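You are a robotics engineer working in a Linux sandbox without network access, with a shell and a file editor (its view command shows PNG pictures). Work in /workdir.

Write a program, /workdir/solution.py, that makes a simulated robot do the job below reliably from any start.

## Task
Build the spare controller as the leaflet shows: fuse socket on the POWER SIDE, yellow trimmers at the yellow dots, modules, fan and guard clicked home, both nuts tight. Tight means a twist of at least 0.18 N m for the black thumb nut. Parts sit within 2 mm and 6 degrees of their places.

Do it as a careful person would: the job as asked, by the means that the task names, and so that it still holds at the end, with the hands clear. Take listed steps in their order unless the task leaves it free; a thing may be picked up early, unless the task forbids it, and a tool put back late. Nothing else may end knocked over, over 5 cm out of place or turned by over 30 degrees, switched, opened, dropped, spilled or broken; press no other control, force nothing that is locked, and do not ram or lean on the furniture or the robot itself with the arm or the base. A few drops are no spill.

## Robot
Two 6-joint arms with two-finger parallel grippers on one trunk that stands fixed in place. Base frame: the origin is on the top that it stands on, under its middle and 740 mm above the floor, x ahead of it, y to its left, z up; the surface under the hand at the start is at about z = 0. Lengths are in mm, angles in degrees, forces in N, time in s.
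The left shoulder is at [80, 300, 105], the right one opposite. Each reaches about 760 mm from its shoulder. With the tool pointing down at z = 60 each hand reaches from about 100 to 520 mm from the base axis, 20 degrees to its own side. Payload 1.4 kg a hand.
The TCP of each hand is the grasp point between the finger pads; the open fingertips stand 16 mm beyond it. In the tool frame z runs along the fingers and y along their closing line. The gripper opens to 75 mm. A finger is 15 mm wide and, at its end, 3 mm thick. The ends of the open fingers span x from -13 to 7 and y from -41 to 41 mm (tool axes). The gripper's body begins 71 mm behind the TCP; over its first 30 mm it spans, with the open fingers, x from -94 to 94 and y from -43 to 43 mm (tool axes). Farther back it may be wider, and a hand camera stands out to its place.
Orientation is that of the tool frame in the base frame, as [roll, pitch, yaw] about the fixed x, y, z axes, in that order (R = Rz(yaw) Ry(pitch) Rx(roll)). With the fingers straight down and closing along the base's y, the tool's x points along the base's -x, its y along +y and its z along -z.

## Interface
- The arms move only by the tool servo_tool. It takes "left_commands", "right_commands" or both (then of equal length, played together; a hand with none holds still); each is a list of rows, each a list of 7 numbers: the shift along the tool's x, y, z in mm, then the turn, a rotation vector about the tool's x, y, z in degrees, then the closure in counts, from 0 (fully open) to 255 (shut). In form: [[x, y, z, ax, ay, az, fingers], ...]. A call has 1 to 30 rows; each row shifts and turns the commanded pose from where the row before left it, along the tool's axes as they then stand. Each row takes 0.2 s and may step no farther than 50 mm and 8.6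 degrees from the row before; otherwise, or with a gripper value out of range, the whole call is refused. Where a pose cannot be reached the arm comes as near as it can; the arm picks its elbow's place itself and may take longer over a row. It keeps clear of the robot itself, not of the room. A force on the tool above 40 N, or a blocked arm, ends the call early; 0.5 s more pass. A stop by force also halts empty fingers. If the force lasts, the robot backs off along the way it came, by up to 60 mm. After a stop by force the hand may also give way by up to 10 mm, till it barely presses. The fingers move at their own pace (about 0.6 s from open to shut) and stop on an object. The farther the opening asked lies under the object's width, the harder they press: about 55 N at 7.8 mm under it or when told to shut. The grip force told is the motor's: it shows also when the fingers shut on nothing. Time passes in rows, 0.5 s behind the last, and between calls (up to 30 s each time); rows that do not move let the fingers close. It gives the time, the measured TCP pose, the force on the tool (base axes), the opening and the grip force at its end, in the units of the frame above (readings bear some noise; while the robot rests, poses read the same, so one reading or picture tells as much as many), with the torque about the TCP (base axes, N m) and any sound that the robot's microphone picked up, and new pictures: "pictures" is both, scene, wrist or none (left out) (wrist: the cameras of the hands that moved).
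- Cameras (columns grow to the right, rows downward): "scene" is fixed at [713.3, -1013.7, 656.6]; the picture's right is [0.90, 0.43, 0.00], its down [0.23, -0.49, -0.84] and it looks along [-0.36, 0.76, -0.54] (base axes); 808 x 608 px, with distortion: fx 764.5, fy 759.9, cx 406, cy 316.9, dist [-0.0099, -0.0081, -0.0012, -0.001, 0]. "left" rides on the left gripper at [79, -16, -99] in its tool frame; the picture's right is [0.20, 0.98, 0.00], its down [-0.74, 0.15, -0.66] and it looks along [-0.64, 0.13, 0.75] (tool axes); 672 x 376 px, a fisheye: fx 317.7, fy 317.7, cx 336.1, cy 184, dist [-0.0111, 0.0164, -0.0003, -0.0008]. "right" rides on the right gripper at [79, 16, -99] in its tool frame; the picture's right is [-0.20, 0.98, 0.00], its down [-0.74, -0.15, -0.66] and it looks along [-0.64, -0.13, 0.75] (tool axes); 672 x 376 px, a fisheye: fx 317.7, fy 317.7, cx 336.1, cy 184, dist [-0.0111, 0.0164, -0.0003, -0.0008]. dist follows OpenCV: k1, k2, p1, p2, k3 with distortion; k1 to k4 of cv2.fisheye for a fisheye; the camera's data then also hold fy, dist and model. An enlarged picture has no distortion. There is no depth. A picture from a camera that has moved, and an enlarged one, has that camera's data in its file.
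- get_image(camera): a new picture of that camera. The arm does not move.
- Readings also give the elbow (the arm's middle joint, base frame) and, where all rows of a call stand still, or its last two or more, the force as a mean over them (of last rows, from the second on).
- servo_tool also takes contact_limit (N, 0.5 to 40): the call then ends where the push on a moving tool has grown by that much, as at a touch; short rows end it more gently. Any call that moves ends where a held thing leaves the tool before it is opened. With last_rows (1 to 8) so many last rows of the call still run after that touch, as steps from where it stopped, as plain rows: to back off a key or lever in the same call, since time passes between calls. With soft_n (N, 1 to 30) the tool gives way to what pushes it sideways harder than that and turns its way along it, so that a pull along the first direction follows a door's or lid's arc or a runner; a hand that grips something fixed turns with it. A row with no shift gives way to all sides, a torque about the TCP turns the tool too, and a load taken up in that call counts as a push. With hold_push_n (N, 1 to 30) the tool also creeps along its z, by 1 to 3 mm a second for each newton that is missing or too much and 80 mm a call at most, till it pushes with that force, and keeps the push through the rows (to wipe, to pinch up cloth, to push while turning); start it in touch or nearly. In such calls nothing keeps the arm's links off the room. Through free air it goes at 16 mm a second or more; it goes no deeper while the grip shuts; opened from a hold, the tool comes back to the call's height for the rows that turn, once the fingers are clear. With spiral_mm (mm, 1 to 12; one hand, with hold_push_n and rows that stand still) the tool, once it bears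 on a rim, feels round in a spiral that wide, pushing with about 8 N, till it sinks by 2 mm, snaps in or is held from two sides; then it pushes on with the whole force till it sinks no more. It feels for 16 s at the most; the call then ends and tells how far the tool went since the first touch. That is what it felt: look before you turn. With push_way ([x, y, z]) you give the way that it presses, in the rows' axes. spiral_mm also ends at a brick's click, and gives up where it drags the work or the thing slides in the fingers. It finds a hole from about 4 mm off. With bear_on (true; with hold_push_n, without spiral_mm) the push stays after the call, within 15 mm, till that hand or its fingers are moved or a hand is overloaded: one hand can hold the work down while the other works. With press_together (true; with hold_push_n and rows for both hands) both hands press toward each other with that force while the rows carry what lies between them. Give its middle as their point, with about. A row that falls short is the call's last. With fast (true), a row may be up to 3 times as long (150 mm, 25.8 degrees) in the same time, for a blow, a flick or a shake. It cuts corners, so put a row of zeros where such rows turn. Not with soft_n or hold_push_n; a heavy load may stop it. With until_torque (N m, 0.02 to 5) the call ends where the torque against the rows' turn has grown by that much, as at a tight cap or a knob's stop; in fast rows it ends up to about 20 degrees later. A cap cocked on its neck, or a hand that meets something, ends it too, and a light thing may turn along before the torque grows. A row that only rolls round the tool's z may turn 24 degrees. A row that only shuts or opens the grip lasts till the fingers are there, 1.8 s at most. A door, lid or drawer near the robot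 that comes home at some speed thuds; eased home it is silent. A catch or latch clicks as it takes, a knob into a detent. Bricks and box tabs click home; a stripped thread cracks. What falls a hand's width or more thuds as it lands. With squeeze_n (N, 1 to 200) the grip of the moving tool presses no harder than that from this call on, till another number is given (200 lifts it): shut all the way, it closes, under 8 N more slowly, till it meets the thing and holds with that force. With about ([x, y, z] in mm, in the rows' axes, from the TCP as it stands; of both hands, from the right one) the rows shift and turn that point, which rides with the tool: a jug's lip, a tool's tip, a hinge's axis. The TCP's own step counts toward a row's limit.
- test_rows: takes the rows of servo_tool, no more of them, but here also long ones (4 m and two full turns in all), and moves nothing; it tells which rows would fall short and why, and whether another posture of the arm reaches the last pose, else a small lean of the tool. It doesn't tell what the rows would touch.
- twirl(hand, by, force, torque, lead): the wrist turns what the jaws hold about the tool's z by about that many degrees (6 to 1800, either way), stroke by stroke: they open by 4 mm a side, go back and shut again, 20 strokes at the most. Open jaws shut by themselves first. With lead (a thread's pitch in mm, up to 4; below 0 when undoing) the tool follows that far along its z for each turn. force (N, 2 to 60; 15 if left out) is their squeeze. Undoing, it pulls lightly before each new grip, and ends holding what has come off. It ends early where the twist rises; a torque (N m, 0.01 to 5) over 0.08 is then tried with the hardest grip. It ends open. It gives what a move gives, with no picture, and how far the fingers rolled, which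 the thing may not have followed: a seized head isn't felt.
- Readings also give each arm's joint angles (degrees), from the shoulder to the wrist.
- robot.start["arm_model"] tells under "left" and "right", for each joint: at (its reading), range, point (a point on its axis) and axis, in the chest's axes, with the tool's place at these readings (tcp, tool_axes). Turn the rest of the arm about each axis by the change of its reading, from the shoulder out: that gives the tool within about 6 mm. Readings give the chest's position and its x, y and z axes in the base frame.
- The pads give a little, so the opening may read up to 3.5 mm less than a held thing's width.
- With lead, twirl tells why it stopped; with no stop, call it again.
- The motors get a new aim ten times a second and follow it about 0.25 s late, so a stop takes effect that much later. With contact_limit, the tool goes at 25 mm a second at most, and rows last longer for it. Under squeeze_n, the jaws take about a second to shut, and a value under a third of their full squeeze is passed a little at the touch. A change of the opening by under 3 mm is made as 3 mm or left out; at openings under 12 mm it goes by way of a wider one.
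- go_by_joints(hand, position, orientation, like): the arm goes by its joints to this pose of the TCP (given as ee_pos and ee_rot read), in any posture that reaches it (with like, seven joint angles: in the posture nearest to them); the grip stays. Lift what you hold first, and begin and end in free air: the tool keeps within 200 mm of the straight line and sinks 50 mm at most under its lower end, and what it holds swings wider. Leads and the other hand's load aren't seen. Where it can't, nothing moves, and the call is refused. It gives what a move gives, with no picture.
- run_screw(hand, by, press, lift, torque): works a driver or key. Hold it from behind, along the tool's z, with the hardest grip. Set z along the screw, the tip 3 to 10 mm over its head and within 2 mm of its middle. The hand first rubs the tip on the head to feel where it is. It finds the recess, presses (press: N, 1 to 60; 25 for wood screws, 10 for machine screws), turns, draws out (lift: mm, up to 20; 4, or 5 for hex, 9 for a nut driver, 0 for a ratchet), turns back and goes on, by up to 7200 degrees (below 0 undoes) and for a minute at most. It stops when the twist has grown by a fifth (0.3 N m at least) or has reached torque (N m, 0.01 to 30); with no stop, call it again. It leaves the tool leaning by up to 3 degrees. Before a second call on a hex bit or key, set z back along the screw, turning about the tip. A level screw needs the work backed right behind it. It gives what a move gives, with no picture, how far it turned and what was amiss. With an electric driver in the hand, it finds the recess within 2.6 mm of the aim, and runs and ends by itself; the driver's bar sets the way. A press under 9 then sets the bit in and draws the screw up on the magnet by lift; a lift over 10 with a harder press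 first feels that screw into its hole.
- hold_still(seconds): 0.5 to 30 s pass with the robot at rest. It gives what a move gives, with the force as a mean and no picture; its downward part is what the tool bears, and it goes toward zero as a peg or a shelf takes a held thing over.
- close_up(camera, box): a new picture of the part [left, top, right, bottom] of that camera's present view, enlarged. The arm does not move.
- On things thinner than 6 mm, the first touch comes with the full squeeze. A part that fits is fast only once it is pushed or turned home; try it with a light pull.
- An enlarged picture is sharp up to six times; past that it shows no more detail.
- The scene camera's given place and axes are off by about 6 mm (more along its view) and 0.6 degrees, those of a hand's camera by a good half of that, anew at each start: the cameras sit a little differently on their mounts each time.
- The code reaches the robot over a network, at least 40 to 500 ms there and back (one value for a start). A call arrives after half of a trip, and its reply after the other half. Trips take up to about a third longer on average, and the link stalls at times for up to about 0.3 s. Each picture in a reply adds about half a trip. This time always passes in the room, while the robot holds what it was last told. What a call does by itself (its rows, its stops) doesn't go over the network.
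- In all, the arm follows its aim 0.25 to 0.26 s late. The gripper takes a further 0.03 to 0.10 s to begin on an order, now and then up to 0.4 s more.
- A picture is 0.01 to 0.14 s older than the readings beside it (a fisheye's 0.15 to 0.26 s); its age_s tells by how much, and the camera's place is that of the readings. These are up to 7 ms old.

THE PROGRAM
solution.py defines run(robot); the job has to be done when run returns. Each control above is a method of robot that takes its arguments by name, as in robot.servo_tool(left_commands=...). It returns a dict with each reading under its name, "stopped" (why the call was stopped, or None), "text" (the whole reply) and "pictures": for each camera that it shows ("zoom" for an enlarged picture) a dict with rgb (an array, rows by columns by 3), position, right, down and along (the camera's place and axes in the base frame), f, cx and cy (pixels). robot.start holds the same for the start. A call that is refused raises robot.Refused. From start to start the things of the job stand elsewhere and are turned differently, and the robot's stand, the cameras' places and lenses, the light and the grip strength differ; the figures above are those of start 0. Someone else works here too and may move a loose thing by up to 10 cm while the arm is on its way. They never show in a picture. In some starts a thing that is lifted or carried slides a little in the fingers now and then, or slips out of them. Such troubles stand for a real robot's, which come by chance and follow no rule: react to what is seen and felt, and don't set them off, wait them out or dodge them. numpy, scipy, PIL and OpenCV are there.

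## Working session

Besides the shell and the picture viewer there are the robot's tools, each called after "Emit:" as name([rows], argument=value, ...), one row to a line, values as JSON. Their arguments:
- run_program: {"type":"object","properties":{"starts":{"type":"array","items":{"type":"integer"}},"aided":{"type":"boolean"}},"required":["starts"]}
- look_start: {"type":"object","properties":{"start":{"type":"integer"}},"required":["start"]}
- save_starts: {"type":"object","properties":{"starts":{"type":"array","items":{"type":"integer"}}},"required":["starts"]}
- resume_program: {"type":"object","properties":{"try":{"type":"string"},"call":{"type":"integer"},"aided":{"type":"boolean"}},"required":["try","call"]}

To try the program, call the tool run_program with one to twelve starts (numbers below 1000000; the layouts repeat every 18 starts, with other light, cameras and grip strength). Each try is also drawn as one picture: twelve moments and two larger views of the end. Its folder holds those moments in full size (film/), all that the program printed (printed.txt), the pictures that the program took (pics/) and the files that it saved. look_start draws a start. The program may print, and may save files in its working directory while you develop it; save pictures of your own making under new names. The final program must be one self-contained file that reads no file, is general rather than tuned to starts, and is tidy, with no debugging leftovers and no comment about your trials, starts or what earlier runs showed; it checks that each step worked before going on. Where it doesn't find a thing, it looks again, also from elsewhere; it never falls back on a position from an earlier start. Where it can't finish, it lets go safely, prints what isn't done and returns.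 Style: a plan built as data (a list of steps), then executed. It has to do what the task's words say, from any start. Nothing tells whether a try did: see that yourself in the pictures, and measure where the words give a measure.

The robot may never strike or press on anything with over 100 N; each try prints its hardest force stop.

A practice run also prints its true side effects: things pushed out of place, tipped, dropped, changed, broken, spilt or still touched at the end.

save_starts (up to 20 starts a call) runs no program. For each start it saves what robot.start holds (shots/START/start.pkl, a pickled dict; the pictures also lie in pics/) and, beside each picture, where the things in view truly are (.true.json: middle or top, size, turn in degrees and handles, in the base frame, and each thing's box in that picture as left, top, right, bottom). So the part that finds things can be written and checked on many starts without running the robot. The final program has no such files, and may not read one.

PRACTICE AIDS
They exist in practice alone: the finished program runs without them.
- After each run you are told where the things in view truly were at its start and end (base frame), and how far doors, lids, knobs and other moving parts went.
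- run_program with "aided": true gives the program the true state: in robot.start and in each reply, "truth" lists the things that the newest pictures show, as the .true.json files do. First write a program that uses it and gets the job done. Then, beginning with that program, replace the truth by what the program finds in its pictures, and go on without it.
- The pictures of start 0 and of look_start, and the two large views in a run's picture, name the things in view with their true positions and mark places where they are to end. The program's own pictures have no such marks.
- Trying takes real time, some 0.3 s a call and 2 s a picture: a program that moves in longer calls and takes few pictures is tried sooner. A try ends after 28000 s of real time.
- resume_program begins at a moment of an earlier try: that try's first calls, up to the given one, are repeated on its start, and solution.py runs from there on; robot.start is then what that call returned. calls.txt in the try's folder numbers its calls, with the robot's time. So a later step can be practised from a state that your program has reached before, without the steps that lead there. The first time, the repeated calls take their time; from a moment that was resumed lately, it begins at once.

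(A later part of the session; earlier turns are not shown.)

```bash
cd /workdir; cat src/k_handle.py src/m_job.py
```

```text
# ---------------------------------------------------------------- handling

TOUCH_DEPTH = 13        # so far past a surface the soft arm is sent to press on it with a few newtons


class Handler(Looker):
    """Picks parts up and sets them down."""

    def lift(self, arm, height):
        """Raises the hand; if what it grips does not come along, it lets go of that."""
        path = arm.rise(arm.joints, height)
        start, end = arm.tool_at(np.array(path)[[0, -1]])[:, 2, 3]
        self.go(arm, path[1:], stride=10)
        if arm.held and end - arm.tool[2, 3] > max(0.6 * (end - start), 12):
            name = arm.held.kind.name
            self.let_go(arm)
            raise Trouble(f"the {name} does not come up")

    def reach_for(self, arm, thing, approach, opening):
        """Hovers over a thing; gives the joints that approach it as it is seen from there, or None."""
        if not arm.calibrated:
            self.calibrate(arm)
        arm.open_to(opening, now=False)
        self.travel(arm, arm.above(thing.pose @ approach, HOVER))
        seen = self.sight(arm, thing, 20, (10, 10, 6, 2, 2, 4))
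        if thing.kind.shape.radius < 20:    # so small a thing's size tells its distance poorly; its level helps
            ray = seen[:3, 3] - (arm.tool @ arm.mount)[:3, 3]
            seen = moved(seen, 0.22 * ray / ray[2] * (thing.middle - carry(seen, thing.kind.shape.middle))[2])
        joints = arm.solve(seen @ approach)
        if arm.leeway(joints) < 0 or norm((seen - thing.pose)[:2, 3]) > 14 or thing.kind.apart(seen, thing.pose) > 15:
            self.bench.put(thing, seen)
            return None
        return joints

    def close_on(self, arm, joints, opening, height):
        """Comes down from a height to these joints with the fingers so far open, and shuts them."""
        arm.open_to(opening, now=False)
        path = arm.rise(joints, height)
        self.go(arm, path[:1:-1], stride=12)
        arm.settle(path[2], 0.8)
        self.go(arm, path[1::-1], stride=5)
        DEV("at grip", data=np.r_[offset(arm.tool, arm.tool_at(joints)), tilt_of(arm.tool), arm.tool[2, 0]])
        arm.settle(joints, 1.0, 1)
        arm.open_to(0)

    def pick(self, thing, pick):
        """Takes a thing up; False if it turns out to lie too far from where it was thought to."""
        arm, width = pick.room.arm, pick.grip.width
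        joints = self.reach_for(arm, thing, pick.approach, width + 2 * pick.gap + 6)
        if joints is None:
            return False
        self.close_on(arm, joints, width + 2 * pick.gap, HOVER)
        DEV("shut", data=np.r_[arm.opening, width, offset(arm.tool, arm.tool_at(joints))])
        higher = arm.solve(moved(arm.tool, 2.5 * (arm.tool @ inv(pick.grip.pose))[:3, 2]))
        if arm.opening > width + 2 and arm.leeway(higher) > 0:      # the fingers caught on a wider ledge below
            opening = arm.opening + 6
            arm.open_to(opening)
            self.close_on(arm, higher, opening, 16)
            DEV("shut again", data=np.r_[arm.opening, width, offset(arm.tool, arm.tool_at(joints))])
        if not -4.5 < arm.opening - width < 2:
            raise Trouble(f"the fingers missed the {thing.kind.name}")
        miss = offset(np.eye(4), inv(arm.tool) @ arm.tool_at(joints)) * (1, 0, 1, 0, 1, 0)
        arm.held, arm.hold = thing, pose(miss[:3], miss[3:]) @ inv(pick.grip.pose)
        self.lift(arm, HOVER)
        self.sense_hold(arm)
        return True

    def touch(self, arm, tool):
        """Sets the shut fingers lightly on what lies under them at this pose."""
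        arm.open_to(0)
        path = arm.rise(arm.solve(tool), HOVER)
        self.go(arm, path[:1:-1], stride=10)
        self.go(arm, [path[1], path[0], arm.solve(moved(tool, -TOUCH_DEPTH * UP))], stride=3)

    def drag(self, thing, drag):
        """Draws a thing along the bench under a fingertip."""
        arm = drag.arm
        joints = self.reach_for(arm, thing, drag.approach, 40)
        if joints is not None:
            tool = arm.tool_at(joints)
            self.touch(arm, tool)
            DEV("touched", data=np.r_[offset(tool, arm.tool), arm.read("ft_force"), arm.joints])
            shifts = np.linspace(0, drag.shift, 9)[1:] - TOUCH_DEPTH * UP
            self.go(arm, [arm.solve(moved(tool, shift)) for shift in shifts], stride=6)
            DEV("dragged", data=np.r_[offset(tool, arm.tool), drag.shift, arm.read("ft_force")])
            thing.pose = moved(thing.pose, drag.shift)
            self.lift(arm, HOVER)

    def sense_hold(self, arm):
        """Measures how the part sits between the fingers."""
        thing, shape, tool = arm.held, arm.held.kind.shape, arm.tool
        if arm.opening < 2:
            raise Trouble(f"the {thing.kind.name} has slipped out")
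        middle = carry(arm.hold, shape.middle)
        view = self.picture(arm, carry(tool, middle), shape.radius + 8)
        view.blockers = view.arms
        across = np.cross((0, 1, 0), middle - arm.mount[:3, 3])

        def slipped(slide, pivot):
            return tool @ pose(middle + slide * across / norm(across), (0, pivot, 0)) @ pose(-middle) @ arm.hold

        def hunt(slip, slides, pivots, turn=0):
            starts = [slipped(slide, turn + pivot) for slide, pivot in itertools.product(slides, pivots)]
            return view.hunt(shape, slipped(0, turn), (2 * slip, 0.7, 2 * slip, 1.5, 3.5 * slip, 2.5), starts, tool)

        fit = hunt(1, (-1.5, 1.5, -3, 3), (0,))
        if fit.edges < 0.7:
            fit = hunt(2.5, range(-9, 10, 3), range(-24, 25, 8))
        if fit.edges < 0.7 and thing.kind.lying:
            other = max((hunt(2.5, (-6, 0, 6), (-12, 12), turn) for turn in range(45, 360, 45)),
                        key=lambda each: each.merit)
            fit = other if other.merit > max(fit.merit + 0.08, 0.6) else fit
        DEV("hold " + thing.kind.name, view, [(shape, fit)], np.r_[offset(arm.hold @ pose(shape.middle), inv(arm.tool) @ fit.pose @ pose(shape.middle)), arm.opening])
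        if not fit.likely:
            raise Trouble(f"the {thing.kind.name} has slipped")
        arm.hold = inv(tool) @ fit.pose

    def touch_down(self, arm, tool):
        """Lowers the hand to a pose, and on till it or its load rests on something."""
        for depth in (8, 16, 24):
            target = moved(tool, -depth * UP)
            free = arm.follow([arm.solve(target)], stride=3, contact_limit=6)
            DEV("touch", data=np.r_[depth, offset(tool, arm.tool), arm.read("ft_force")])
            if not free or arm.tool[2, 3] - target[2, 3] > 5:
                break

    def let_go(self, arm):
        thing, width = arm.held, arm.opening
        arm.relax()
        thing.pose, arm.held = arm.tool @ arm.hold, None
        arm.open_to(max(width + 2 * GAP + 1, 13))
        self.lift(arm, HOVER)

    def set_down(self, arm, frame):
        thing = arm.held
        DEV("set down", data=frame[:3, 3])
        self.travel(arm, arm.above(frame @ inv(arm.hold), 22))
        with suppress(Trouble):
            self.sense_hold(arm)
        tool = frame @ inv(arm.hold)
        self.touch_down(arm, tool if arm.leeway(arm.solve(tool)) > 0 else moved(arm.tool, -22 * UP))
        self.let_go(arm)
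        self.bench.put(thing, thing.pose)
        thing.error = 4.0


# ---------------------------------------------------------------- the job

ATTEMPTS = 10


class Job(Fitter):
    """Works through the plan, and starts a step afresh when something goes wrong in it."""

    def __init__(self, robot):
        super().__init__(robot)
        self.troubles = 0       # how often the present step has gone wrong
        self.drags = 0          # how many drags there have been since the last pick
        self.journey = None     # the route and the pick of the part that was taken last
        self.offered = None     # the arm and the part, from when that is let go on its seat until it is fast

    def choose(self, route):
        """The first move of a route. A drag may serve better than a makeshift grip, but not time after time."""
        move = route.pick(whim=0.4 * self.troubles)
        if move is None or move.makeshift:
            drag = route.drag()
            DEV("choose", data=np.r_[move.cost if move else -1, drag.cost if drag else -1, self.drags])
            if move is None or drag and drag.cost + 0.5 * self.drags < move.cost:
                move = drag
        move = move or route.pick(whim=1, anyhow=True) or route.drag(anyhow=True)
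        self.drags = self.drags + 1 if isinstance(move, Drag) else 0
        return move

    def take(self, thing, goal, direct):
        """Does the first stage of a thing's way to the goal; gives the arm if that then holds it."""
        for _ in range(3):
            route = Route(self.bench, thing, goal, self.random, direct)
            move = self.choose(route)
            if move is None:
                raise Trouble(f"the {thing.kind.name} cannot be taken hold of")
            if isinstance(move, Drag):
                DEV("drag " + thing.kind.name + " " + move.arm.name, data=np.r_[move.shift, tilt_of(thing.pose @ move.approach), thing.middle])
                return self.drag(thing, move)
            DEV("route " + thing.kind.name + " " + move.room.arm.name, data=np.r_[LAST[0], move.gap, move.grip.width, tilt_of(thing.pose @ move.approach), thing.middle])
            self.journey = route, move
            if self.pick(thing, move):
                return move.room.arm
        raise Trouble(f"the {thing.kind.name} does not lie where it seems to")

    def put_aside(self, arm):
        route, pick = self.journey
        frame = route.stopover(pick)
        self.set_down(arm, moved(arm.tool, -(arm.tool @ arm.hold)[2, 3] * UP) @ arm.hold if frame is None else frame)

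    def fetch(self, step):
        """Gets a part for this step into a hand, held so that it can be fitted; gives arm and seat."""
        goal, point = self.goal(step), self.seat(step)[:3, 3]
        for _ in range(9):
            thing = self.find(step.part, point)
            arm = self.take(thing, goal, direct=True)
            if arm:
                pick = self.journey[1]
                costs = goal.costs(pick.room, [replace(pick.grip, pose=inv(arm.hold))], give=1.5)[:, 0]
                if costs.min() < np.inf:
                    return arm, goal.poses[costs.argmin()]
                self.put_aside(arm)
            point = thing.middle
        raise Trouble(f"the {step.part} cannot be brought into a fit hold")

    def clear_way(self, step):
        """Takes out whatever else lies in or on the work."""
        base = self.bench.one("base")
        for _ in range(12):
            strays = [each for each in self.bench.loose() if base.spans(each.middle) and each.kind.name != step.part]
            if not strays:
                return
            thing = self.find(strays[0].kind.name, strays[0].middle)
            later = next(each for each in PLAN if each.part == thing.kind.name)
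            seat = base.pose @ pose((*later.seat[:2], 30))
            goal = Goal([seat @ turn for turn in thing.kind.turns], later.headroom, later.tilt)
            if base.spans(thing.middle) and (arm := self.take(thing, goal, direct=False)):
                self.put_aside(arm)
        raise Trouble("the work cannot be cleared")

    def fit(self, step):
        if self.offered is None:
            self.clear_way(step)
            arm, seat = self.fetch(step)
            checkpoint(self, step.title + " held")
            self.offer(arm, step, seat)
            self.offered = arm, arm.held
            self.let_go(arm)
            checkpoint(self, step.title + " offered")
        arm, thing = self.offered
        getattr(self, step.fasten)(arm, step, thing)
        thing.pose, thing.seated, thing.error = nearest(thing.kind, self.seat(step), thing.pose), True, 1.0
        self.offered = None
        checkpoint(self, step.title + " done")

    def recover(self):
        """Empties the hands and takes them clear."""
        for arm in self.arms:
            thing = arm.held
            if arm.tool[2, 3] > 250 and not thing:
                continue
            arm.command = None
            arm.send([np.zeros(6)])
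            if thing and arm.opening > 2:
                self.lift(arm, 25)
                self.put_aside(arm)
                continue
            if thing:
                thing.pose, arm.held = arm.tool @ arm.hold, None
                thing.pose, thing.error = moved(thing.pose, -thing.foot * UP), 20.0
            arm.open_to(max(arm.opening + 2 * GAP, 13))
            self.lift(arm, HOVER)

    def persist(self, title, action, *arguments):
        """Tries an action until it works; False if it never does."""
        for self.troubles in range(ATTEMPTS):
            try:
                if self.troubles:
                    self.recover()
                action(*arguments)
                return True
            except Exception as trouble:
                print(f"{title}: {trouble}")
                DEV("TROUBLE " + title, data=trouble_text(trouble))
                if isinstance(trouble, Misfit):
                    self.offered = None
        return False

    def withdraw(self):
        with suppress(Exception):
            self.recover()
        for arm in self.arms:
            if arm.held:
                self.touch_down(arm, moved(arm.tool, -(arm.tool @ arm.hold)[2, 3] * UP))
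                self.let_go(arm)
            self.park(arm)

    def work(self, plan):
        """Does the steps in their order; gives those that are not done."""
        if not self.persist("getting bearings", self.get_bearings):
            return plan
        checkpoint(self, "bearings")
        for number, step in enumerate(plan):
            if not self.persist(step.title, self.fit, step):
                return plan[number:]
        return []


def run(robot):
    job = Job(robot)
    left = job.work(PLAN)
    with suppress(Exception):
        job.withdraw()
    print("Not done: " + ", ".join(step.title for step in left) if left else "The controller is built.")
```

```bash
cd /workdir; cat src/l_fit.py src/f_bench.py
```

```text
# ---------------------------------------------------------------- fitting

STUD_SHOULDER = 51.6        # from this height down, the studs fill the holes of board and hood
NUT_TORQUE, THREAD_PITCH, WINDING_STEP, NUT_OPENING = 0.42, 0.85, 7.5, 38
NUT_GRIP = pose(5 * UP) @ spin(x=180) @ pose(-FINGER_TIP)


@dataclass
class Step:
    """One part to be fitted."""
    title: str
    part: str
    host: str               # what it goes on
    seat: tuple             # its place in the host's frame
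    fasten: str             # how it goes home: it rests, clicks or screws
    mouth: float            # how far above its place it first meets what guides it
    headroom: float         # how far above its place it clears everything
    tilt: float = 6         # how far the hand may lean
    pecks: int = 1          # how often it is tried round its aim before the hand feels for the mouth
    watched: bool = False   # whether it hides its host from the hand's camera


def module(title, part, socket):
    return Step(title, part, "board", (*socket, BOARD_TOP), "click", SOCKET_TOP - BOARD_TOP, 30)


PLAN = [
    Step("board", "board", "base", (0, 0, POST_TOP), "rest", STUD_SHOULDER - POST_TOP, 70, tilt=25),
    *[module(f"driver {number}", "driver", socket) for number, socket in enumerate(DRIVER_SOCKETS, 1)],
    module("radio", "radio", RADIO_SOCKET),
    module("terminal block", "terminal block", TERMINAL_SOCKET),
    module("fuse", "fuse", FUSE_SOCKET),
    Step("hood", "hood", "base", (0, 0, RIM), "rest", STUD_SHOULDER - RIM - HOOD_TOP + 3, 62, tilt=25, watched=True),
    Step("fan", "fan", "hood", (0, 0, HOOD_TOP), "click", 9.7, 22, tilt=10),
    Step("guard", "guard", "hood", (0, 0, HOOD_TOP + 14.5), "click", 6, 22, tilt=10),
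    *[Step(f"nut {number}", "nut", "hood", (x, 0, HOOD_TOP), "screw", STUD_TOP - RIM - HOOD_TOP, 30, tilt=1, pecks=7)
      for number, x in enumerate(both(STUD_X), 1)],
]


class Misfit(Trouble):
    """A part lies on its seat in a way that only taking it off again can mend."""


class Fitter(Handler):
    """Puts a held part on its seat, and fastens it."""

    def seat(self, step):
        return self.bench.one(step.host).pose @ pose(step.seat)

    def goal(self, step):
        return Goal([self.seat(step) @ turn for turn in KINDS[step.part].turns], step.headroom, step.tilt)

    def over(self, arm, seat, height):
        """The joints that hold the part at a height over its seat."""
        return arm.solve(seat @ pose(height * UP) @ inv(arm.hold))

    def height(self, arm, seat):
        return (inv(seat) @ arm.tool @ arm.hold)[2, 3]

    def lower(self, arm, seat, start, end):
        heights = np.linspace(start, end, 1 + int(np.ceil(abs(start - end) / 4)))
        self.go(arm, [self.over(arm, seat, height) for height in heights], stride=6)

    def look_again(self, arm, step, seat):
        """Measures the hold, and gives the seat as it is seen from where the hand is, or as it was last seen."""
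        host = self.bench.one(step.host)
        self.sense_hold(arm)
        if tilt_of(seat @ inv(arm.hold)) > step.tilt + 12:
            raise Trouble(f"the {step.part} has turned in the fingers")
        if not step.watched:
            seen = self.sight(arm, host, 6, (2, 0.7))
        elif (over := self.watch(arm.held, host)) is None:
            return seat
        else:
            seen = upright(arm.tool @ arm.hold @ inv(over))
            seen[2, 3] = host.pose[2, 3]
        seat = nearest(KINDS[step.part], seen @ pose(step.seat), seat)
        DEV("line up", data=offset(np.eye(4), inv(seat) @ arm.tool @ arm.hold))
        return seat

    def entered(self, arm, step, seat):
        return self.robot.clicked or self.height(arm, seat) < step.mouth - min(3, step.mouth / 2)

    def feel(self, arm, step, seat):
        """Feels round for the mouth for as long as the part sinks; tells whether it is in."""
        before = np.inf
        while not self.entered(arm, step, seat) and self.height(arm, seat) < before - 5:
            before = self.height(arm, seat)
            arm.bear_down(8, spiral_mm=4)
            DEV("spiral", data=np.r_[offset(np.eye(4), inv(seat) @ arm.tool @ arm.hold), arm.read("ft_force")])
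        return self.entered(arm, step, seat)

    def enter(self, arm, step, seat):
        """Takes the part into its mouth, and gives its seat."""
        self.travel(arm, self.over(arm, seat, step.headroom))
        for height in (step.mouth + 22, step.mouth + 4):
            if height < step.headroom - 8:
                seat = self.look_again(arm, step, seat)
                self.lower(arm, seat, self.height(arm, seat), height)
        catch = step.mouth
        for radius in (0.9, 1.5, 1.0, 2.0):
            seat = self.look_again(arm, step, seat)
            catch = max(catch, self.height(arm, seat) - 8)
            for peck in range(step.pecks):
                aim = seat @ pose(carry(spin(z=137.5 * peck), (radius * min(peck, 1), 0, 0)))
                self.lower(arm, aim, catch + 4, catch + 2.5)
                arm.settle(self.over(arm, aim, catch + 2.5), 0.7)
                DEV("before", data=offset(np.eye(4), inv(seat) @ arm.tool @ arm.hold))
                self.lower(arm, aim, catch, step.mouth - 6.5)
                DEV("enter", data=np.r_[offset(np.eye(4), inv(seat) @ arm.tool @ arm.hold), arm.read("ft_force")])
                if self.entered(arm, step, seat):
                    return seat
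                catch = max(self.height(arm, seat) + 1, step.mouth)
            if self.feel(arm, step, seat):
                return seat
            self.lower(arm, seat, catch + 7, catch + 4)
        raise Trouble(f"the {step.part} does not go in")

    def offer(self, arm, step, seat):
        """Takes the held part down onto its seat, as far as it goes."""
        self.robot.clicked = False
        seat = self.enter(arm, step, seat)
        if step.fasten == "click":
            for force in (18, 24):
                if not self.robot.clicked:
                    arm.bear_down(force)
                    DEV("pushed", data=np.r_[offset(np.eye(4), inv(seat) @ arm.tool @ arm.hold), force, arm.read("ft_force")])
        else:
            height = self.height(arm, seat)
            self.lower(arm, seat, height, min(height, 5))
            self.touch_down(arm, seat @ inv(arm.hold))

    def misfit(self, arm, step, thing):
        """How far a part is seen to be from its place, less what an error along the line of sight explains."""
        seen = thing.pose = self.sight(arm, thing, 6, (2, 2, 3, 2, 2, 3))
        seat = nearest(thing.kind, self.sight(arm, self.bench.one(step.host), 6, (2, 0.7)) @ pose(step.seat), seen)
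        miss, ray = offset(np.eye(4), inv(seat) @ seen), carry(inv(seat) @ arm.tool, arm.mount[:3, 3])
        ray /= norm(ray)
        return miss - np.r_[ray, 0, 0, 0] * (miss[:2] @ ray[:2]) / (ray[:2] @ ray[:2] + 0.3)

    def check(self, arm, step, thing, rise):
        """Makes sure, if need be from several sides, that a part is over its place and no higher than this."""
        for look in range(3):
            if look or step.watched:
                arm = self.face(thing.middle, 150 + thing.kind.shape.radius, slant=50 if step.watched else 30) or arm
            with suppress(Trouble):
                miss = self.misfit(arm, step, thing)
                DEV("CHECK " + step.title, data=miss)
                if norm(miss[:2]) < 3 and -3.5 < miss[2] < rise and norm(miss[3:5]) < 6:
                    return
        raise Misfit(f"the {step.part} does not sit in its place")

    def rest(self, arm, step, thing):
        self.check(arm, step, thing, 2.5)

    def press(self, arm, step, thing):
        """Presses on the middle of a part that is over its place, with the shut fingers, until it clicks."""
        host = self.bench.one(step.host)
        top = carry(self.seat(step), (thing.kind.shape.corners[:, 2].max() + 1) * UP)
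        tools = fingertip_on(top, any_attitudes(self.random, 2000, 15))
        costs = Room(arm, self.bench.heights(arm, thing)).costs(tools, 0) + 0.02 * tilt_of(tools)
        tool = tools[np.argmin(costs + norm(np.nan_to_num(arm.solve(tools)) - arm.joints, axis=1) / 200)]
        arm.open_to(40, now=False)
        self.travel(arm, arm.above(tool, HOVER))
        tool = self.sight(arm, host, 6, (2, 0.7)) @ inv(host.pose) @ tool
        self.touch(arm, tool)
        for force in (18, 24, 30):
            if not self.robot.clicked:
                arm.bear_down(force)
                DEV("poked", data=np.r_[offset(tool, arm.tool), force, arm.read("ft_force")])
        if not self.robot.clicked:
            arm.send([np.r_[-3 * UP @ arm.tool[:3, :3], 0, 0, 0]] * 8)
            DEV("rammed", data=np.r_[offset(tool, arm.tool), force, arm.read("ft_force")])
        arm.relax()
        self.lift(arm, HOVER)

    def click(self, arm, step, thing):
        """Presses a part home, unless it has been heard to click already."""
        for _ in range(3):
            if not self.robot.clicked:
                self.check(arm, step, thing, step.mouth + 1)
                self.press(arm, step, thing)
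        if not self.robot.clicked:
            raise Misfit(f"the {step.part} does not click home")

    def longest_stroke(self, arm, nut):
        """Grips in a nut's frame that turn it clockwise, from a pair of its flats on, as far as the arm can."""
        grips = turning(2, -np.arange(0, 600, WINDING_STEP)) @ NUT_GRIP
        tools = upright(nut.pose) @ grips
        joints = arm.solve(tools)
        able = np.isfinite(Room(arm, self.bench.heights(arm, nut)).costs(tools, NUT_OPENING)) & (arm.leeway(joints) > 7)
        return max((grips[first:first + np.argmin(np.r_[able[first:first + 31], False])]
                    for first in range(0, 48, round(45 / WINDING_STEP))), key=len)

    def stroke(self, arm, nut):
        """Takes a new grip on a nut and turns it; tells whether it has come tight."""
        grips = self.longest_stroke(arm, nut)
        arm.open_to(NUT_OPENING)
        self.travel(arm, arm.above(upright(nut.pose) @ grips[0], 18))
        nut.pose = upright(self.sight(arm, nut, 6, (3, 3, 2, 1, 1, 8)))
        tools = nut.pose @ grips
        self.go(arm, arm.rise(arm.solve(tools[0]), 16)[::-1], stride=6)
        arm.settle(arm.solve(tools[0]), 1.0, 1)
        arm.open_to(0)
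        if abs(arm.opening - 24.5) > 3:
            raise Trouble("the fingers missed the nut")
        path = [joints for joints in arm.solve(moved(tools[1:], -3 * UP)) if arm.leeway(joints) > 0]
        arm.follow(path, until_torque=0.6 * NUT_TORQUE)
        DEV("stroke", data=np.r_[len(path), arm.read("moment")[2] * 100, arm.read("ft_force"), arm.joints[5], arm.opening, nut.pose[:3, 3]])
        for joints in path:
            if joints[5] > arm.joints[5] + 3 and arm.read("moment")[2] < NUT_TORQUE:
                self.go(arm, [joints])
                DEV("notch", data=np.r_[arm.read("moment")[2] * 100, arm.read("ft_force"), arm.joints[5], arm.opening])
        turned = arm.rolled(tools[0])
        nut.pose = nut.pose @ pose(-THREAD_PITCH * turned / 360 * UP, (0, 0, -turned))
        return arm.read("moment")[2] >= NUT_TORQUE

    def screw(self, arm, step, nut):
        """Winds a nut down until it is tight on its seat."""
        if not nut.seated:
            self.check(arm, step, nut, step.mouth - 2)
            nut.seated = True
        arm = max(self.arms, key=lambda each: len(self.longest_stroke(each, nut)) + 12 * (each is arm))
        if not arm.calibrated:
            self.calibrate(arm)
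        if not any(self.stroke(arm, nut) for _ in range(30)):
            raise Trouble("the nut does not come tight")
        arm.relax()
        arm.open_to(NUT_OPENING)
        self.lift(arm, 25)
        try:
            self.check(arm, step, nut, 3.5)
        except Misfit as misfit:
            raise Trouble("the nut binds above its seat") from misfit


# ---------------------------------------------------------------- the bench

MAP_CORNER, MAP_SIZE = np.array([-500, -1000]), (1500, 2000)
CLUTTER_HEIGHT = 22
GOOD_FIT = 0.42


@dataclass(eq=False)
class Thing:
    kind: Kind
    pose: np.ndarray
    error: float = 4.0      # how far off its pose may be
    seated: bool = False

    @property
    def middle(self):
        return carry(self.pose, self.kind.shape.middle)

    @property
    def foot(self):
        return carry(self.pose, self.kind.shape.corners)[:, 2].min()

    def towing_point(self, way):
        """A point on its top, so far back that a pull along this way does not tip it."""
        corners = carry(self.pose, self.kind.shape.corners) - self.middle
        halves = np.ptp(self.kind.shape.corners, axis=0) / 2
        half = min(abs(corners @ way).max(), 1 / abs(way @ self.pose[:3, :3] / halves).max())
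        return self.middle + corners[:, 2].max() * UP + way * np.clip(half - 3.2 * corners[:, 2].max(), 4 - half, 0)

    def spans(self, point):
        """Whether a point lies over or under it."""
        return (abs(carry(inv(self.pose), point))[:2] < self.kind.shape.bounds[0, 1, :2]).all()


def on_map(grid, points):
    cells = np.clip(np.round(points[..., :2] - MAP_CORNER).astype(int), 0, np.array(MAP_SIZE) - 1)
    return grid[cells[..., 1], cells[..., 0]]


def nearest(kind, frame, reference):
    """Of the poses in which a part looks the same, the one nearest to a reference."""
    return min((frame @ turn for turn in kind.turns), key=lambda each: norm(turn_of(inv(reference) @ each)))


def levelled(view, kind, fit):
    """The fit of a part that rests level, if that does about as well."""
    for rest, turn in itertools.product([*kind.rests, *kind.fallen], kind.turns):
        up = (fit.pose @ turn)[:3, :3] @ rest[2, :3]
        if angle_between(up, UP) < 6 and kind.shape.radius < 45:
            middle = carry(fit.pose, kind.shape.middle)
            guess = pose(middle) @ aligning(up, UP) @ pose(-middle) @ fit.pose
            level = view.refine(kind.shape, guess, (5, 5, 3, 0.5, 0.5, 5), 1)
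            return level if level.score > fit.score - 0.06 else fit
    return fit


class Bench:
    """What is known of the things on the bench, and of the room that they leave."""

    def __init__(self, arms):
        self.arms, self.things = arms, []
        self.seen, self.bare = np.zeros((2, *MAP_SIZE[::-1]), bool)

    def all(self, name):
        return [thing for thing in self.things if thing.kind.name == name]

    def one(self, name):
        return self.all(name)[0]

    def lacks(self, name):
        return KINDS[name].count - len(self.all(name))

    def loose(self, name=None):
        held = [arm.held for arm in self.arms]
        return [thing for thing in (self.all(name) if name else self.things)
                if thing.kind.pinches and not thing.seated and thing not in held]

    def fixtures(self):
        return [(STAND, np.eye(4))] + [(BACKDROP, leaflet.pose) for leaflet in self.all("leaflet")]

    def veil(self, view, *but):
        """Tells a view what may hide things in it."""
        things = [(thing.kind.shape, thing.pose) for thing in self.things if thing not in but]
        view.blockers = self.fixtures() + things + view.arms

    def level(self, kind, point):
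        """The height at which a kind of thing would lie at this point."""
        if kind.shape.radius > 45:
            return RIM * any(base.spans(point) for base in self.all("base"))
        return max([thing.pose[2, 3] + thing.kind.floor for thing in self.things
                    if thing.kind.floor and thing.spans(point)], default=0.0)

    def put(self, thing, frame):
        """Notes where a loose thing was seen. Its height is known better than the cameras tell it."""
        thing.pose = frame
        level = self.level(thing.kind, thing.middle)
        gap = thing.foot - level
        propped = thing.kind.name == "board" and (gap > 3 or level > 0)
        if abs(gap) < 8 + 4 * thing.error and not propped:
            thing.pose = moved(frame, -gap * UP)

    def heights(self, arm, *but, clutter=CLUTTER_HEIGHT):
        """A map of the heights that this arm's hand has to clear."""
        others = [body for other in self.arms for body in other.bodies(other.parked)[:1 if other is arm else None]]
        bodies = [(shape, frame, 8.0) for shape, frame in self.fixtures() + others]
        bodies += [(thing.kind.shape, thing.pose, thing.error) for thing in self.things
                   if thing not in (*but, arm.held) and thing.kind.name != "leaflet"]
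        solids = [(carry(frame, np.r_[solid.foot, solid.top]), margin)
                  for shape, frame, margin in bodies for solid in shape.solids]
        grid = np.float32(self.seen & ~self.bare) * clutter
        layer = np.zeros_like(grid)
        for corners, margin in sorted(solids, key=lambda solid: solid[0][:, 2].max()):
            paint_over(layer, corners[:, :2] - MAP_CORNER, corners[:, 2].max(), margin)
        return np.maximum(grid, layer)

    def chart(self, view):
        """Notes where the view shows bare bench, and where something unknown."""
        self.veil(view)
        ground = inv(view.camera) @ pose((*MAP_CORNER, 4))
        seen, bare = (cv2.warpPerspective(np.uint8(mask), view.lens @ ground[:3, [0, 1, 3]], MAP_SIZE,
                                          flags=cv2.WARP_INVERSE_MAP | cv2.INTER_NEAREST)
                      for mask in (~view.covered(margin=8), view.bench > 0.5))
        ahead = np.greater.outer(ground[2, 1] * np.arange(MAP_SIZE[1]) + ground[2, 3],
                                 -ground[2, 0] * np.arange(MAP_SIZE[0]))
        seen = (seen > 0) & ahead
        odd = cv2.morphologyEx(np.uint8(seen & (bare == 0)), cv2.MORPH_OPEN, np.ones((7, 7)))
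        known = np.zeros_like(odd)
        for thing in self.things:
            paint_over(known, carry(thing.pose, thing.kind.shape.corners)[:, :2] - MAP_CORNER, 1, 12)
        self.bare[seen] = odd[seen] == 0
        self.seen = (self.seen | seen) & (self.bare | (known == 0))

    def taken(self, thing):
        """Whether one of its kind, or a loose thing of about its size, is known in a thing's place already."""
        radius = thing.kind.shape.radius
        rivals = [other for other in self.things if other.kind is thing.kind
                  or not other.seated and 0.5 < other.kind.shape.radius / radius < 2]
        return any(norm(other.middle - thing.middle) < (0.9 if other.kind is thing.kind else 0.6) * radius
                   for other in rivals)

    def within_station(self, point):
        bases = self.all("base")
        return not bases or norm(point[:2] - bases[0].middle[:2]) < 560

    def sightings(self, view, kind, close):
        """Fits of a kind of part to the unexplained patches of its paint, the best first."""
        radius, fits = kind.shape.radius, []
        give = 1 if radius < 30 or kind.name in ("base", "board", "hood") else 0.3 if close else 0.03
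        spread = (radius / 2, radius / 2, 4 if close else give * (1.5 + radius / 25), 3 * give, 3 * give, 15)
        for pixel in view.seeds(kind)[:12]:
            level = self.level(kind, view.on_level(pixel, 12)[0])
            point = view.on_level(pixel, level + 10)[0]
            if not self.within_station(point):
                continue
            attitudes = kind.attitudes(15 if radius < 45 else 7.5)
            fit = view.locate(kind, [kind.resting(each, point, level) for each in attitudes], 0.8 * radius, spread)
            if close and fit.score < 0.65 and fit.paints > 0.3 and (kind.lying or kind.name == "board"):
                leans = [spin(z=way) @ spin(x=25 if kind.lying else 8) @ spin(z=-way) for way in range(0, 360, 60)]
                guesses = [kind.resting(lean @ each, point, level) for lean in leans for each in attitudes]
                leaning = view.locate(kind, guesses, 0.8 * radius, (10, 10, 4, 12, 12, 15), keep=10)
                fit = leaning if leaning.score > fit.score + 0.05 else fit
            fits.append(levelled(view, kind, fit) if close else fit)
        return sorted(fits, key=lambda fit: -fit.evidence)

    def spot(self, view, name, close=False):
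        """Adds such things of a kind as are lacking and show in the view; gives their poses as seen."""
        kind, seen = KINDS[name], []
        if not self.lacks(name):
            return seen
        self.veil(view)
        for fit in self.sightings(view, kind, close):
            thing = Thing(kind, fit.pose, 1.5 if close else 5.0)
            self.put(thing, fit.pose)
            if fit.evidence > GOOD_FIT and fit.shown > 0.5 and self.lacks(name) and not self.taken(thing):
                self.things.append(thing)
                seen.append(fit.pose)
                DEV("spot " + name, view, [(kind.shape, fit)], np.r_[thing.middle, fit.pose[2, 3] - thing.pose[2, 3]], quiet=True)
        return seen

    def spot_leaflet(self, view):
        """The leaflet leans somewhere along a long side of the base."""
        self.veil(view)
        base = self.one("base")
        level = pose(base.middle * (1, 1, 0), (0, 0, heading(base.pose[:3, 0])))
        guesses = [level @ turn @ pose((x, y, 0)) for turn in base.kind.turns
                   for x in (-40, 0, 40) for y in range(190, 260, 20)]
        fit = max((view.refine(LEAFLET, guess, (20, 20, 0.1, 0.1, 0.1, 5), 20, 200) for guess in guesses),
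                  key=lambda fit: fit.evidence)
        if fit.score < 0.1:
            raise Trouble("the leaflet is not to be seen")
        self.things.append(Thing(KINDS["leaflet"], fit.pose))
```

```bash
cd /workdir; cat src/j_look.py src/i_move.py
```

```text
# ---------------------------------------------------------------- looking

SPOTTING_ORDER = ("hood", "tray", "board", "rail", "fuse", "terminal block", "driver", "radio", "fan", "guard", "nut")
LOOKOUT = (-15, 71, 83, -16, 86)    # the left arm's joints past the first, for its camera to look down from high up


def lettering(view, base_pose):
    """How much more print the base's floor shows on its -y side than on its +y side."""
    def print_on(side):
        strip = np.stack(np.meshgrid(np.linspace(-36, 36, 144), side * np.linspace(19, 27, 16), [3]), -1)[:, :, 0]
        light = view.tones_at(view.project(carry(base_pose, strip)))[..., 0]
        return np.median(light.reshape(16, 9, 16).std((0, 2)))
    return print_on(-1) - print_on(1)


class Looker(Mover):
    """Keeps the knowledge of the bench up to date."""

    def __init__(self, robot):
        super().__init__(robot)
        self.calibration = None
        self.scene, self.scene_error = robot.start["pictures"]["scene"], np.eye(4)

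    def with_arms(self, view):
        for arm in self.arms:
            view.arms += arm.bodies(arm.joints)
            if arm.held:
                arm.held.pose = arm.tool @ arm.hold
        return view

    def picture(self, arm, point, radius):
        return self.with_arms(arm.view(point, radius))

    def overview(self):
        """The scene camera's view, with the arms turned out of its way."""
        for arm in self.arms:
            self.park(arm)
        view = self.with_arms(scene_view(self.robot))
        view.camera = self.scene_error @ view.camera
        return view

    def sweep_for_base(self):
        """Looks for the base with the hands' cameras, from so high up that this needs no map."""
        for arm, turn in itertools.product(self.arms, (50, 15, -20, -55)):
            self.park(self.other(arm))
            self.park(arm, np.r_[turn, LOOKOUT] * (arm.side, 1, 1, 1, arm.side, arm.side))
            view = self.picture(arm, arm.foot + carry(spin(z=turn * arm.side), (320, 0, 0)), 230)
            self.bench.spot(view, "hood")
            if seen := self.bench.spot(view, "base"):
                return seen
        raise Trouble("the base is not to be seen")

    def spot_all(self, view, close):
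        for name in SPOTTING_ORDER:
            self.bench.spot(view, name, close)
        self.bench.chart(view)

    def get_bearings(self):
        """Finds the base, its POWER SIDE, the leaflet and the parts, and makes the cameras agree."""
        self.bench.things, self.scene_error = [], np.eye(4)
        view = self.overview()
        hoods, bases = self.bench.spot(view, "hood"), self.bench.spot(view, "base")
        seen = (bases or self.sweep_for_base())[0]
        base = self.bench.one("base")
        base.pose, base.seated = pose(seen[:3, 3] * (1, 1, 0), (0, 0, heading(seen[:3, 0]))), True
        self.bench.spot_leaflet(view)
        self.calibration = Calibration(self.arms, base.pose)
        side = self.calibrate(min(self.arms, key=lambda arm: norm(arm.foot - base.middle)))
        if abs(side) < 0.1:
            raise Trouble("the words POWER SIDE are not to be read")
        base.pose, base.error = base.pose @ spin(z=180 * (side < 0)), 1.5
        if bases or hoods:
            mark = base if bases else self.find("hood", base.middle)
            turn = aligning(carry((bases or hoods)[0], 10 * UP) - view.eye, carry(mark.pose, 10 * UP) - view.eye)
            self.scene_error = pose(view.eye) @ turn @ pose(-view.eye)
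        view.camera, self.bench.things = self.scene_error @ view.camera, [base]
        self.bench.spot_leaflet(view)
        self.spot_all(view, close=False)
        self.survey(base.middle, 115)
        for name in ("hood", "board"):
            if self.bench.lacks(name):
                self.search(name)

    def calibrate(self, arm):
        """Looks at the work from several sides; tells on which side the base's floor is lettered."""
        base, sides = self.bench.one("base"), []
        work = max((thing for thing in self.bench.things if thing.kind.floor and base.spans(thing.middle)
                    and (thing.seated or thing.error < 2)), key=lambda thing: thing.pose[2, 3])
        for roll, pitch in ((0, 170), (70, 150), (-70, 150), (0, 125), (40, 170), (-40, 135), (0, 150)):
            def liking(joints):
                return (abs(joints[:, 5] - roll) + abs(joints[:, 1:4].sum(1) - pitch)) / 30
            joints = self.vantage(arm, work.pose[:3, 3], 280, liking=liking)
            if joints is None:
                continue
            arm.open_to(30, now=False)
            self.travel(arm, joints)
            if not sides and not arm.find_mount():
                continue
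            view = self.picture(arm, work.middle, 135 if sides else 190)
            self.bench.veil(view, work, base)
            guesses = [work.pose @ spin(z=yaw) for yaw in ((0,) if sides else range(-8, 9, 2))]
            fit = view.locate(work.kind, guesses, 25 if sides else 70, (20, 6), apart=1)
            fit = view.mend(work.kind.shape, fit, (20, 6))
            DEV("calibrate", view, [(work.kind.shape, fit)], offset(fit.pose, work.pose))
            if fit.merit > 0.5:
                sides.append(lettering(view, fit.pose))
                found = self.calibration.add(arm, fit.pose @ inv(work.pose) @ base.pose, fit.spread)
                change = nearest(base.kind, found, base.pose) @ inv(base.pose)
                self.scene_error = change @ self.scene_error
                for thing in self.bench.things:
                    thing.pose = change @ thing.pose
                DEV("trim", None, [], np.r_[arm.trim, sum(sides)])
            if len(sides) == 4:
                break
        arm.calibrated = len(sides) > 1
        if not arm.calibrated:
            raise Trouble(f"the {arm.name} hand's camera does not find the {work.kind.name}")
        return sum(sides)

    def face(self, point, distance, slant=0):
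        """Brings a hand's camera over a point; gives that arm, or None if neither gets there."""
        for arm in sorted(self.arms, key=lambda arm: (not arm.calibrated, norm(arm.foot - point))):
            joints = self.vantage(arm, point, distance, slant)
            if joints is not None and not arm.calibrated:
                with suppress(Trouble):
                    self.calibrate(arm)
            if joints is not None and arm.calibrated:
                arm.open_to(FULL_OPENING, now=False)
                self.travel(arm, joints)
                return arm
        return None

    def survey(self, point, radius):
        """Looks down on a place with a hand's camera, and finds all loose things there anew."""
        arm, bench = self.face(point, 1.2 * radius + 110), self.bench
        if arm is None:
            return
        view = self.picture(arm, point, radius)
        bench.veil(view, *bench.loose())
        shown = [thing for thing in bench.loose() if view.outline(thing.kind.shape, thing.pose, 100)[-1] > 0.8]
        bench.things = [thing for thing in bench.things if thing not in shown]
        self.spot_all(view, close=True)
        for thing in shown:
            if bench.lacks(thing.kind.name) and not bench.taken(thing):
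                bench.veil(view)
                fit = view.locate(thing.kind, [thing.pose], 12, (6, 6, 4, 4, 4, 6))
                if fit.score > GOOD_FIT:
                    bench.put(thing, fit.pose)
                if (fit.score > GOOD_FIT or not on_map(bench.bare, thing.middle)) and not bench.taken(thing):
                    thing.error = 1.5 if fit.score > GOOD_FIT else max(thing.error, 5.0)
                    bench.things.append(thing)
        DEV("survey", view, [(t.kind.shape, Fit(t.pose)) for t in self.bench.loose()], point)

    def search(self, name):
        """Looks for a loose part: from afar, then with the hands' cameras wherever the bench is not bare."""
        bench, base = self.bench, self.bench.one("base")
        self.spot_all(self.overview(), close=False)
        doubt = cv2.blur(np.float32(~bench.bare & (bench.heights(self.arms[0], clutter=0) < 2)), (151, 151))
        grid = carry(base.pose, [(x, y, 0) for x in range(-480, 481, 160) for y in range(-320, 321, 160)])
        grid = [point for point in grid if point[0] > 60 and on_map(doubt, point) > 0]
        for point in sorted(grid, key=lambda point: norm(point - base.middle) / 1000 - min(on_map(doubt, point), 0.2)):
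            if bench.loose(name):
                break
            self.survey(point, 135)
        if not bench.loose(name):
            raise Trouble(f"the {name} is nowhere to be found")

    def find(self, name, point):
        """The loose part of a kind that is nearest to a point, as a close look shows it."""
        bench = self.bench
        for _ in range(5):
            if not bench.loose(name):
                self.search(name)
            thing = min(bench.loose(name), key=lambda each: norm(each.middle - point))
            point, thing.error = thing.middle, max(thing.error, 5.0)
            self.survey(point, thing.kind.shape.radius + 65)
            found = [each for each in bench.loose(name) if norm(each.middle - point) < 40 and each.error < 2]
            if found:
                return min(found, key=lambda each: norm(each.middle - point))
            bench.things = [each for each in bench.things if each is not thing]
            self.survey(point, 150)
        raise Trouble(f"the {name} is not to be made out")

    def sight(self, arm, thing, reach, spread):
        """The pose of a thing as this hand's camera sees it from where it is."""
        kind, shape = thing.kind, thing.kind.shape
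        view = self.picture(arm, thing.middle, 1.1 * shape.radius + reach)
        self.bench.veil(view, thing)
        starts = view.locate(kind, [thing.pose], reach, spread), view.refine(shape, thing.pose, spread, reach / 4, 300)
        fit = view.hunt(shape, thing.pose, spread, [start.pose for start in starts])
        if shape.radius > 45 and fit.edges < 0.68:
            mended = view.mend(shape, fit, (8, 2.5))
            DEV("mend " + kind.name, view, [(shape, mended), (shape, fit)], offset(thing.pose, mended.pose))
            fit = mended if mended.merit > fit.merit + 0.08 else fit
        if kind.fallen and fit.edges < 0.74:        # it may lie in another way than was thought
            for other in self.bench.sightings(view, kind, close=True)[:1]:
                DEV("other " + kind.name, view, [(shape, other), (shape, fit)], offset(thing.pose, other.pose))
                fit = other if other.merit > fit.merit + 0.08 else fit
        DEV("sight " + kind.name, view, [(shape, fit)], offset(thing.pose, fit.pose))
        if not fit.likely:
            raise Trouble(f"the {kind.name} is not where it was")
        return nearest(kind, fit.pose, thing.pose)

    def watch(self, thing, host):
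        """The pose of a thing in the frame of its host, as the scene camera sees the two; None if it does not."""
        view = self.with_arms(scene_detail(self.robot, self.scene, host.middle, host.kind.shape.radius + 15))
        view.camera = self.scene_error @ view.camera
        self.bench.veil(view, host)
        first = view.refine(host.kind.shape, host.pose, (3, 0.7), 3)
        under = view.hunt(host.kind.shape, host.pose, (3, 0.7), [first.pose])
        self.bench.veil(view, thing, host)
        guess = under.pose @ inv(host.pose) @ thing.pose
        starts = [guess @ pose((x, y, 0)) for x, y in itertools.product((-6, -3, 0, 3, 6), repeat=2)]
        over = view.hunt(thing.kind.shape, guess, (3, 3, 2, 0.7, 0.7, 1), starts)
        DEV("watch " + thing.kind.name, view, [(thing.kind.shape, over), (host.kind.shape, under)], np.r_[offset(host.pose, under.pose), offset(inv(host.pose) @ thing.pose, inv(under.pose) @ over.pose)])
        return inv(under.pose) @ over.pose if min(under.score, over.score) > 0.7 * GOOD_FIT else None


# ---------------------------------------------------------------- moving about

HOVER = 40


class Mover:
    """Takes the arms from place to place, one at a time."""

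    def __init__(self, robot):
        self.robot, self.random = Link(robot), np.random.default_rng(0)
        self.arms = [Arm(self.robot, name) for name in ("left", "right")]
        self.bench = Bench(self.arms)

    def other(self, arm):
        return self.arms[arm is self.arms[0]]

    def go(self, arm, path, **options):
        self.other(arm).command = None
        if not arm.follow(path, **options):
            raise Trouble(f"the {arm.name} arm was stopped: {arm.reply['stopped'] or 'out of reach'}")

    def swing(self, arm, joints):
        """Goes to high joints by way of the folded posture, which clears everything on the bench."""
        turn = np.eye(6)[0]
        start = arm.rise(arm.joints, np.clip(260 - arm.tool[2, 3], 1, 170))[::-7][::-1]
        self.go(arm, [*start, FOLDED + start[-1] * turn, FOLDED + joints * turn, joints])

    def park(self, arm, joints=None):
        joints = arm.parked if joints is None else joints
        if abs(arm.joints - joints).max() > 8:
            self.swing(arm, joints)

    def headway(self, room, start, end):
        """The least height by which the hand and its load clear things between these joints."""
        arm = room.arm
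        way = np.linspace(start, end, 2 + int(abs(end - start).max() / 2))
        if arm.leeway(way).min() < min(0, arm.leeway(way[[0, -1]]).min()):
            return 0.0
        tools = arm.tool_at(way)
        opening = max(arm.opening, FULL_OPENING * (1 - arm.closure / 255))
        least = room.clearance(tools, *hand_skin(arm.side, round(opening))).min()
        return min(least, room.clearance(tools @ arm.hold, *crate(arm.held.kind, 0)).min()) if arm.held else least

    def low_way(self, arm, ups, downs):
        """The lowest clear path that goes up from one place, over, and down to another; or None."""
        heights = np.maximum(self.bench.heights(arm), 10)
        for margin, levels in ((12, (0, 2, 4, 7, 11)), (5, (0, 2, 4, 7, 11)), (12, (4, 7, 11, 16, 22, 30))):
            room = Room(arm, cv2.dilate(heights, np.ones((2 * margin + 1,) * 2)))
            for up, down in sorted(itertools.product(levels, repeat=2), key=sum):
                if self.headway(room, ups[up], downs[down]) > 14:
                    return ups[1:up + 1][::-3][::-1] + downs[down:0:-3] + downs[:1]
        return None

    def travel(self, arm, joints):
        """Goes to these joints over everything, and as low as that allows."""
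        if not np.isfinite(joints).all():
            raise Trouble(f"the {arm.name} arm is too short")
        self.park(self.other(arm))
        if arm.tool[2, 3] > 250 and abs(arm.joints[0] - joints[0]) > 60:
            self.swing(arm, FOLDED + joints * np.eye(6)[0])
        downs = arm.rise(joints, 240)
        path = self.low_way(arm, arm.rise(arm.joints, 240), downs)
        if path is None:
            self.swing(arm, downs[-1])
        self.go(arm, path or downs[::-3])
        DEV("lag", data=arm.command - arm.read_joints)
        arm.relax()

    def vantage(self, arm, point, distance, slant=0, liking=None):
        """Joints from which the hand's camera looks down on a point, if it can at this slant; or None."""
        tools = any_attitudes(self.random, 3000, 70)
        rays = tools[:, :3, :3] @ carry(placed(arm.mount, (0, 0, 0)), (0, -0.22, 0.975))
        distances = distance * (1 + 1.5 * self.random.uniform(size=len(tools)) ** 3)
        tools[:, :3, 3] = point - rays * distances[:, None] - tools[:, :3, :3] @ arm.mount[:3, 3]
        joints = arm.solve(tools)
        costs = (4 + slant / 5) * abs(np.cos(np.radians(slant)) + rays[:, 2]) + 2 * distances / distance
        costs += norm(joints - arm.joints, axis=1) / 150 if liking is None else liking(joints)
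        costs += np.maximum(-12 - joints[:, 1], 0) / 6      # the room behind the elbow is not charted
        able = np.flatnonzero((arm.leeway(joints) > 6) & (rays[:, 2] < -0.55))
        room = Room(arm, cv2.dilate(self.bench.heights(arm), np.ones((15, 15))))
        for i in able[np.argsort(costs[able])]:
            eye = point - rays[i] * distances[i]
            sight = np.linspace(eye, point - 40 * rays[i], 60)
            if self.headway(room, joints[i], joints[i]) > 20 and (on_map(room.heights, sight) < sight[:, 2] + 45).all():
                return joints[i]
        return None
```

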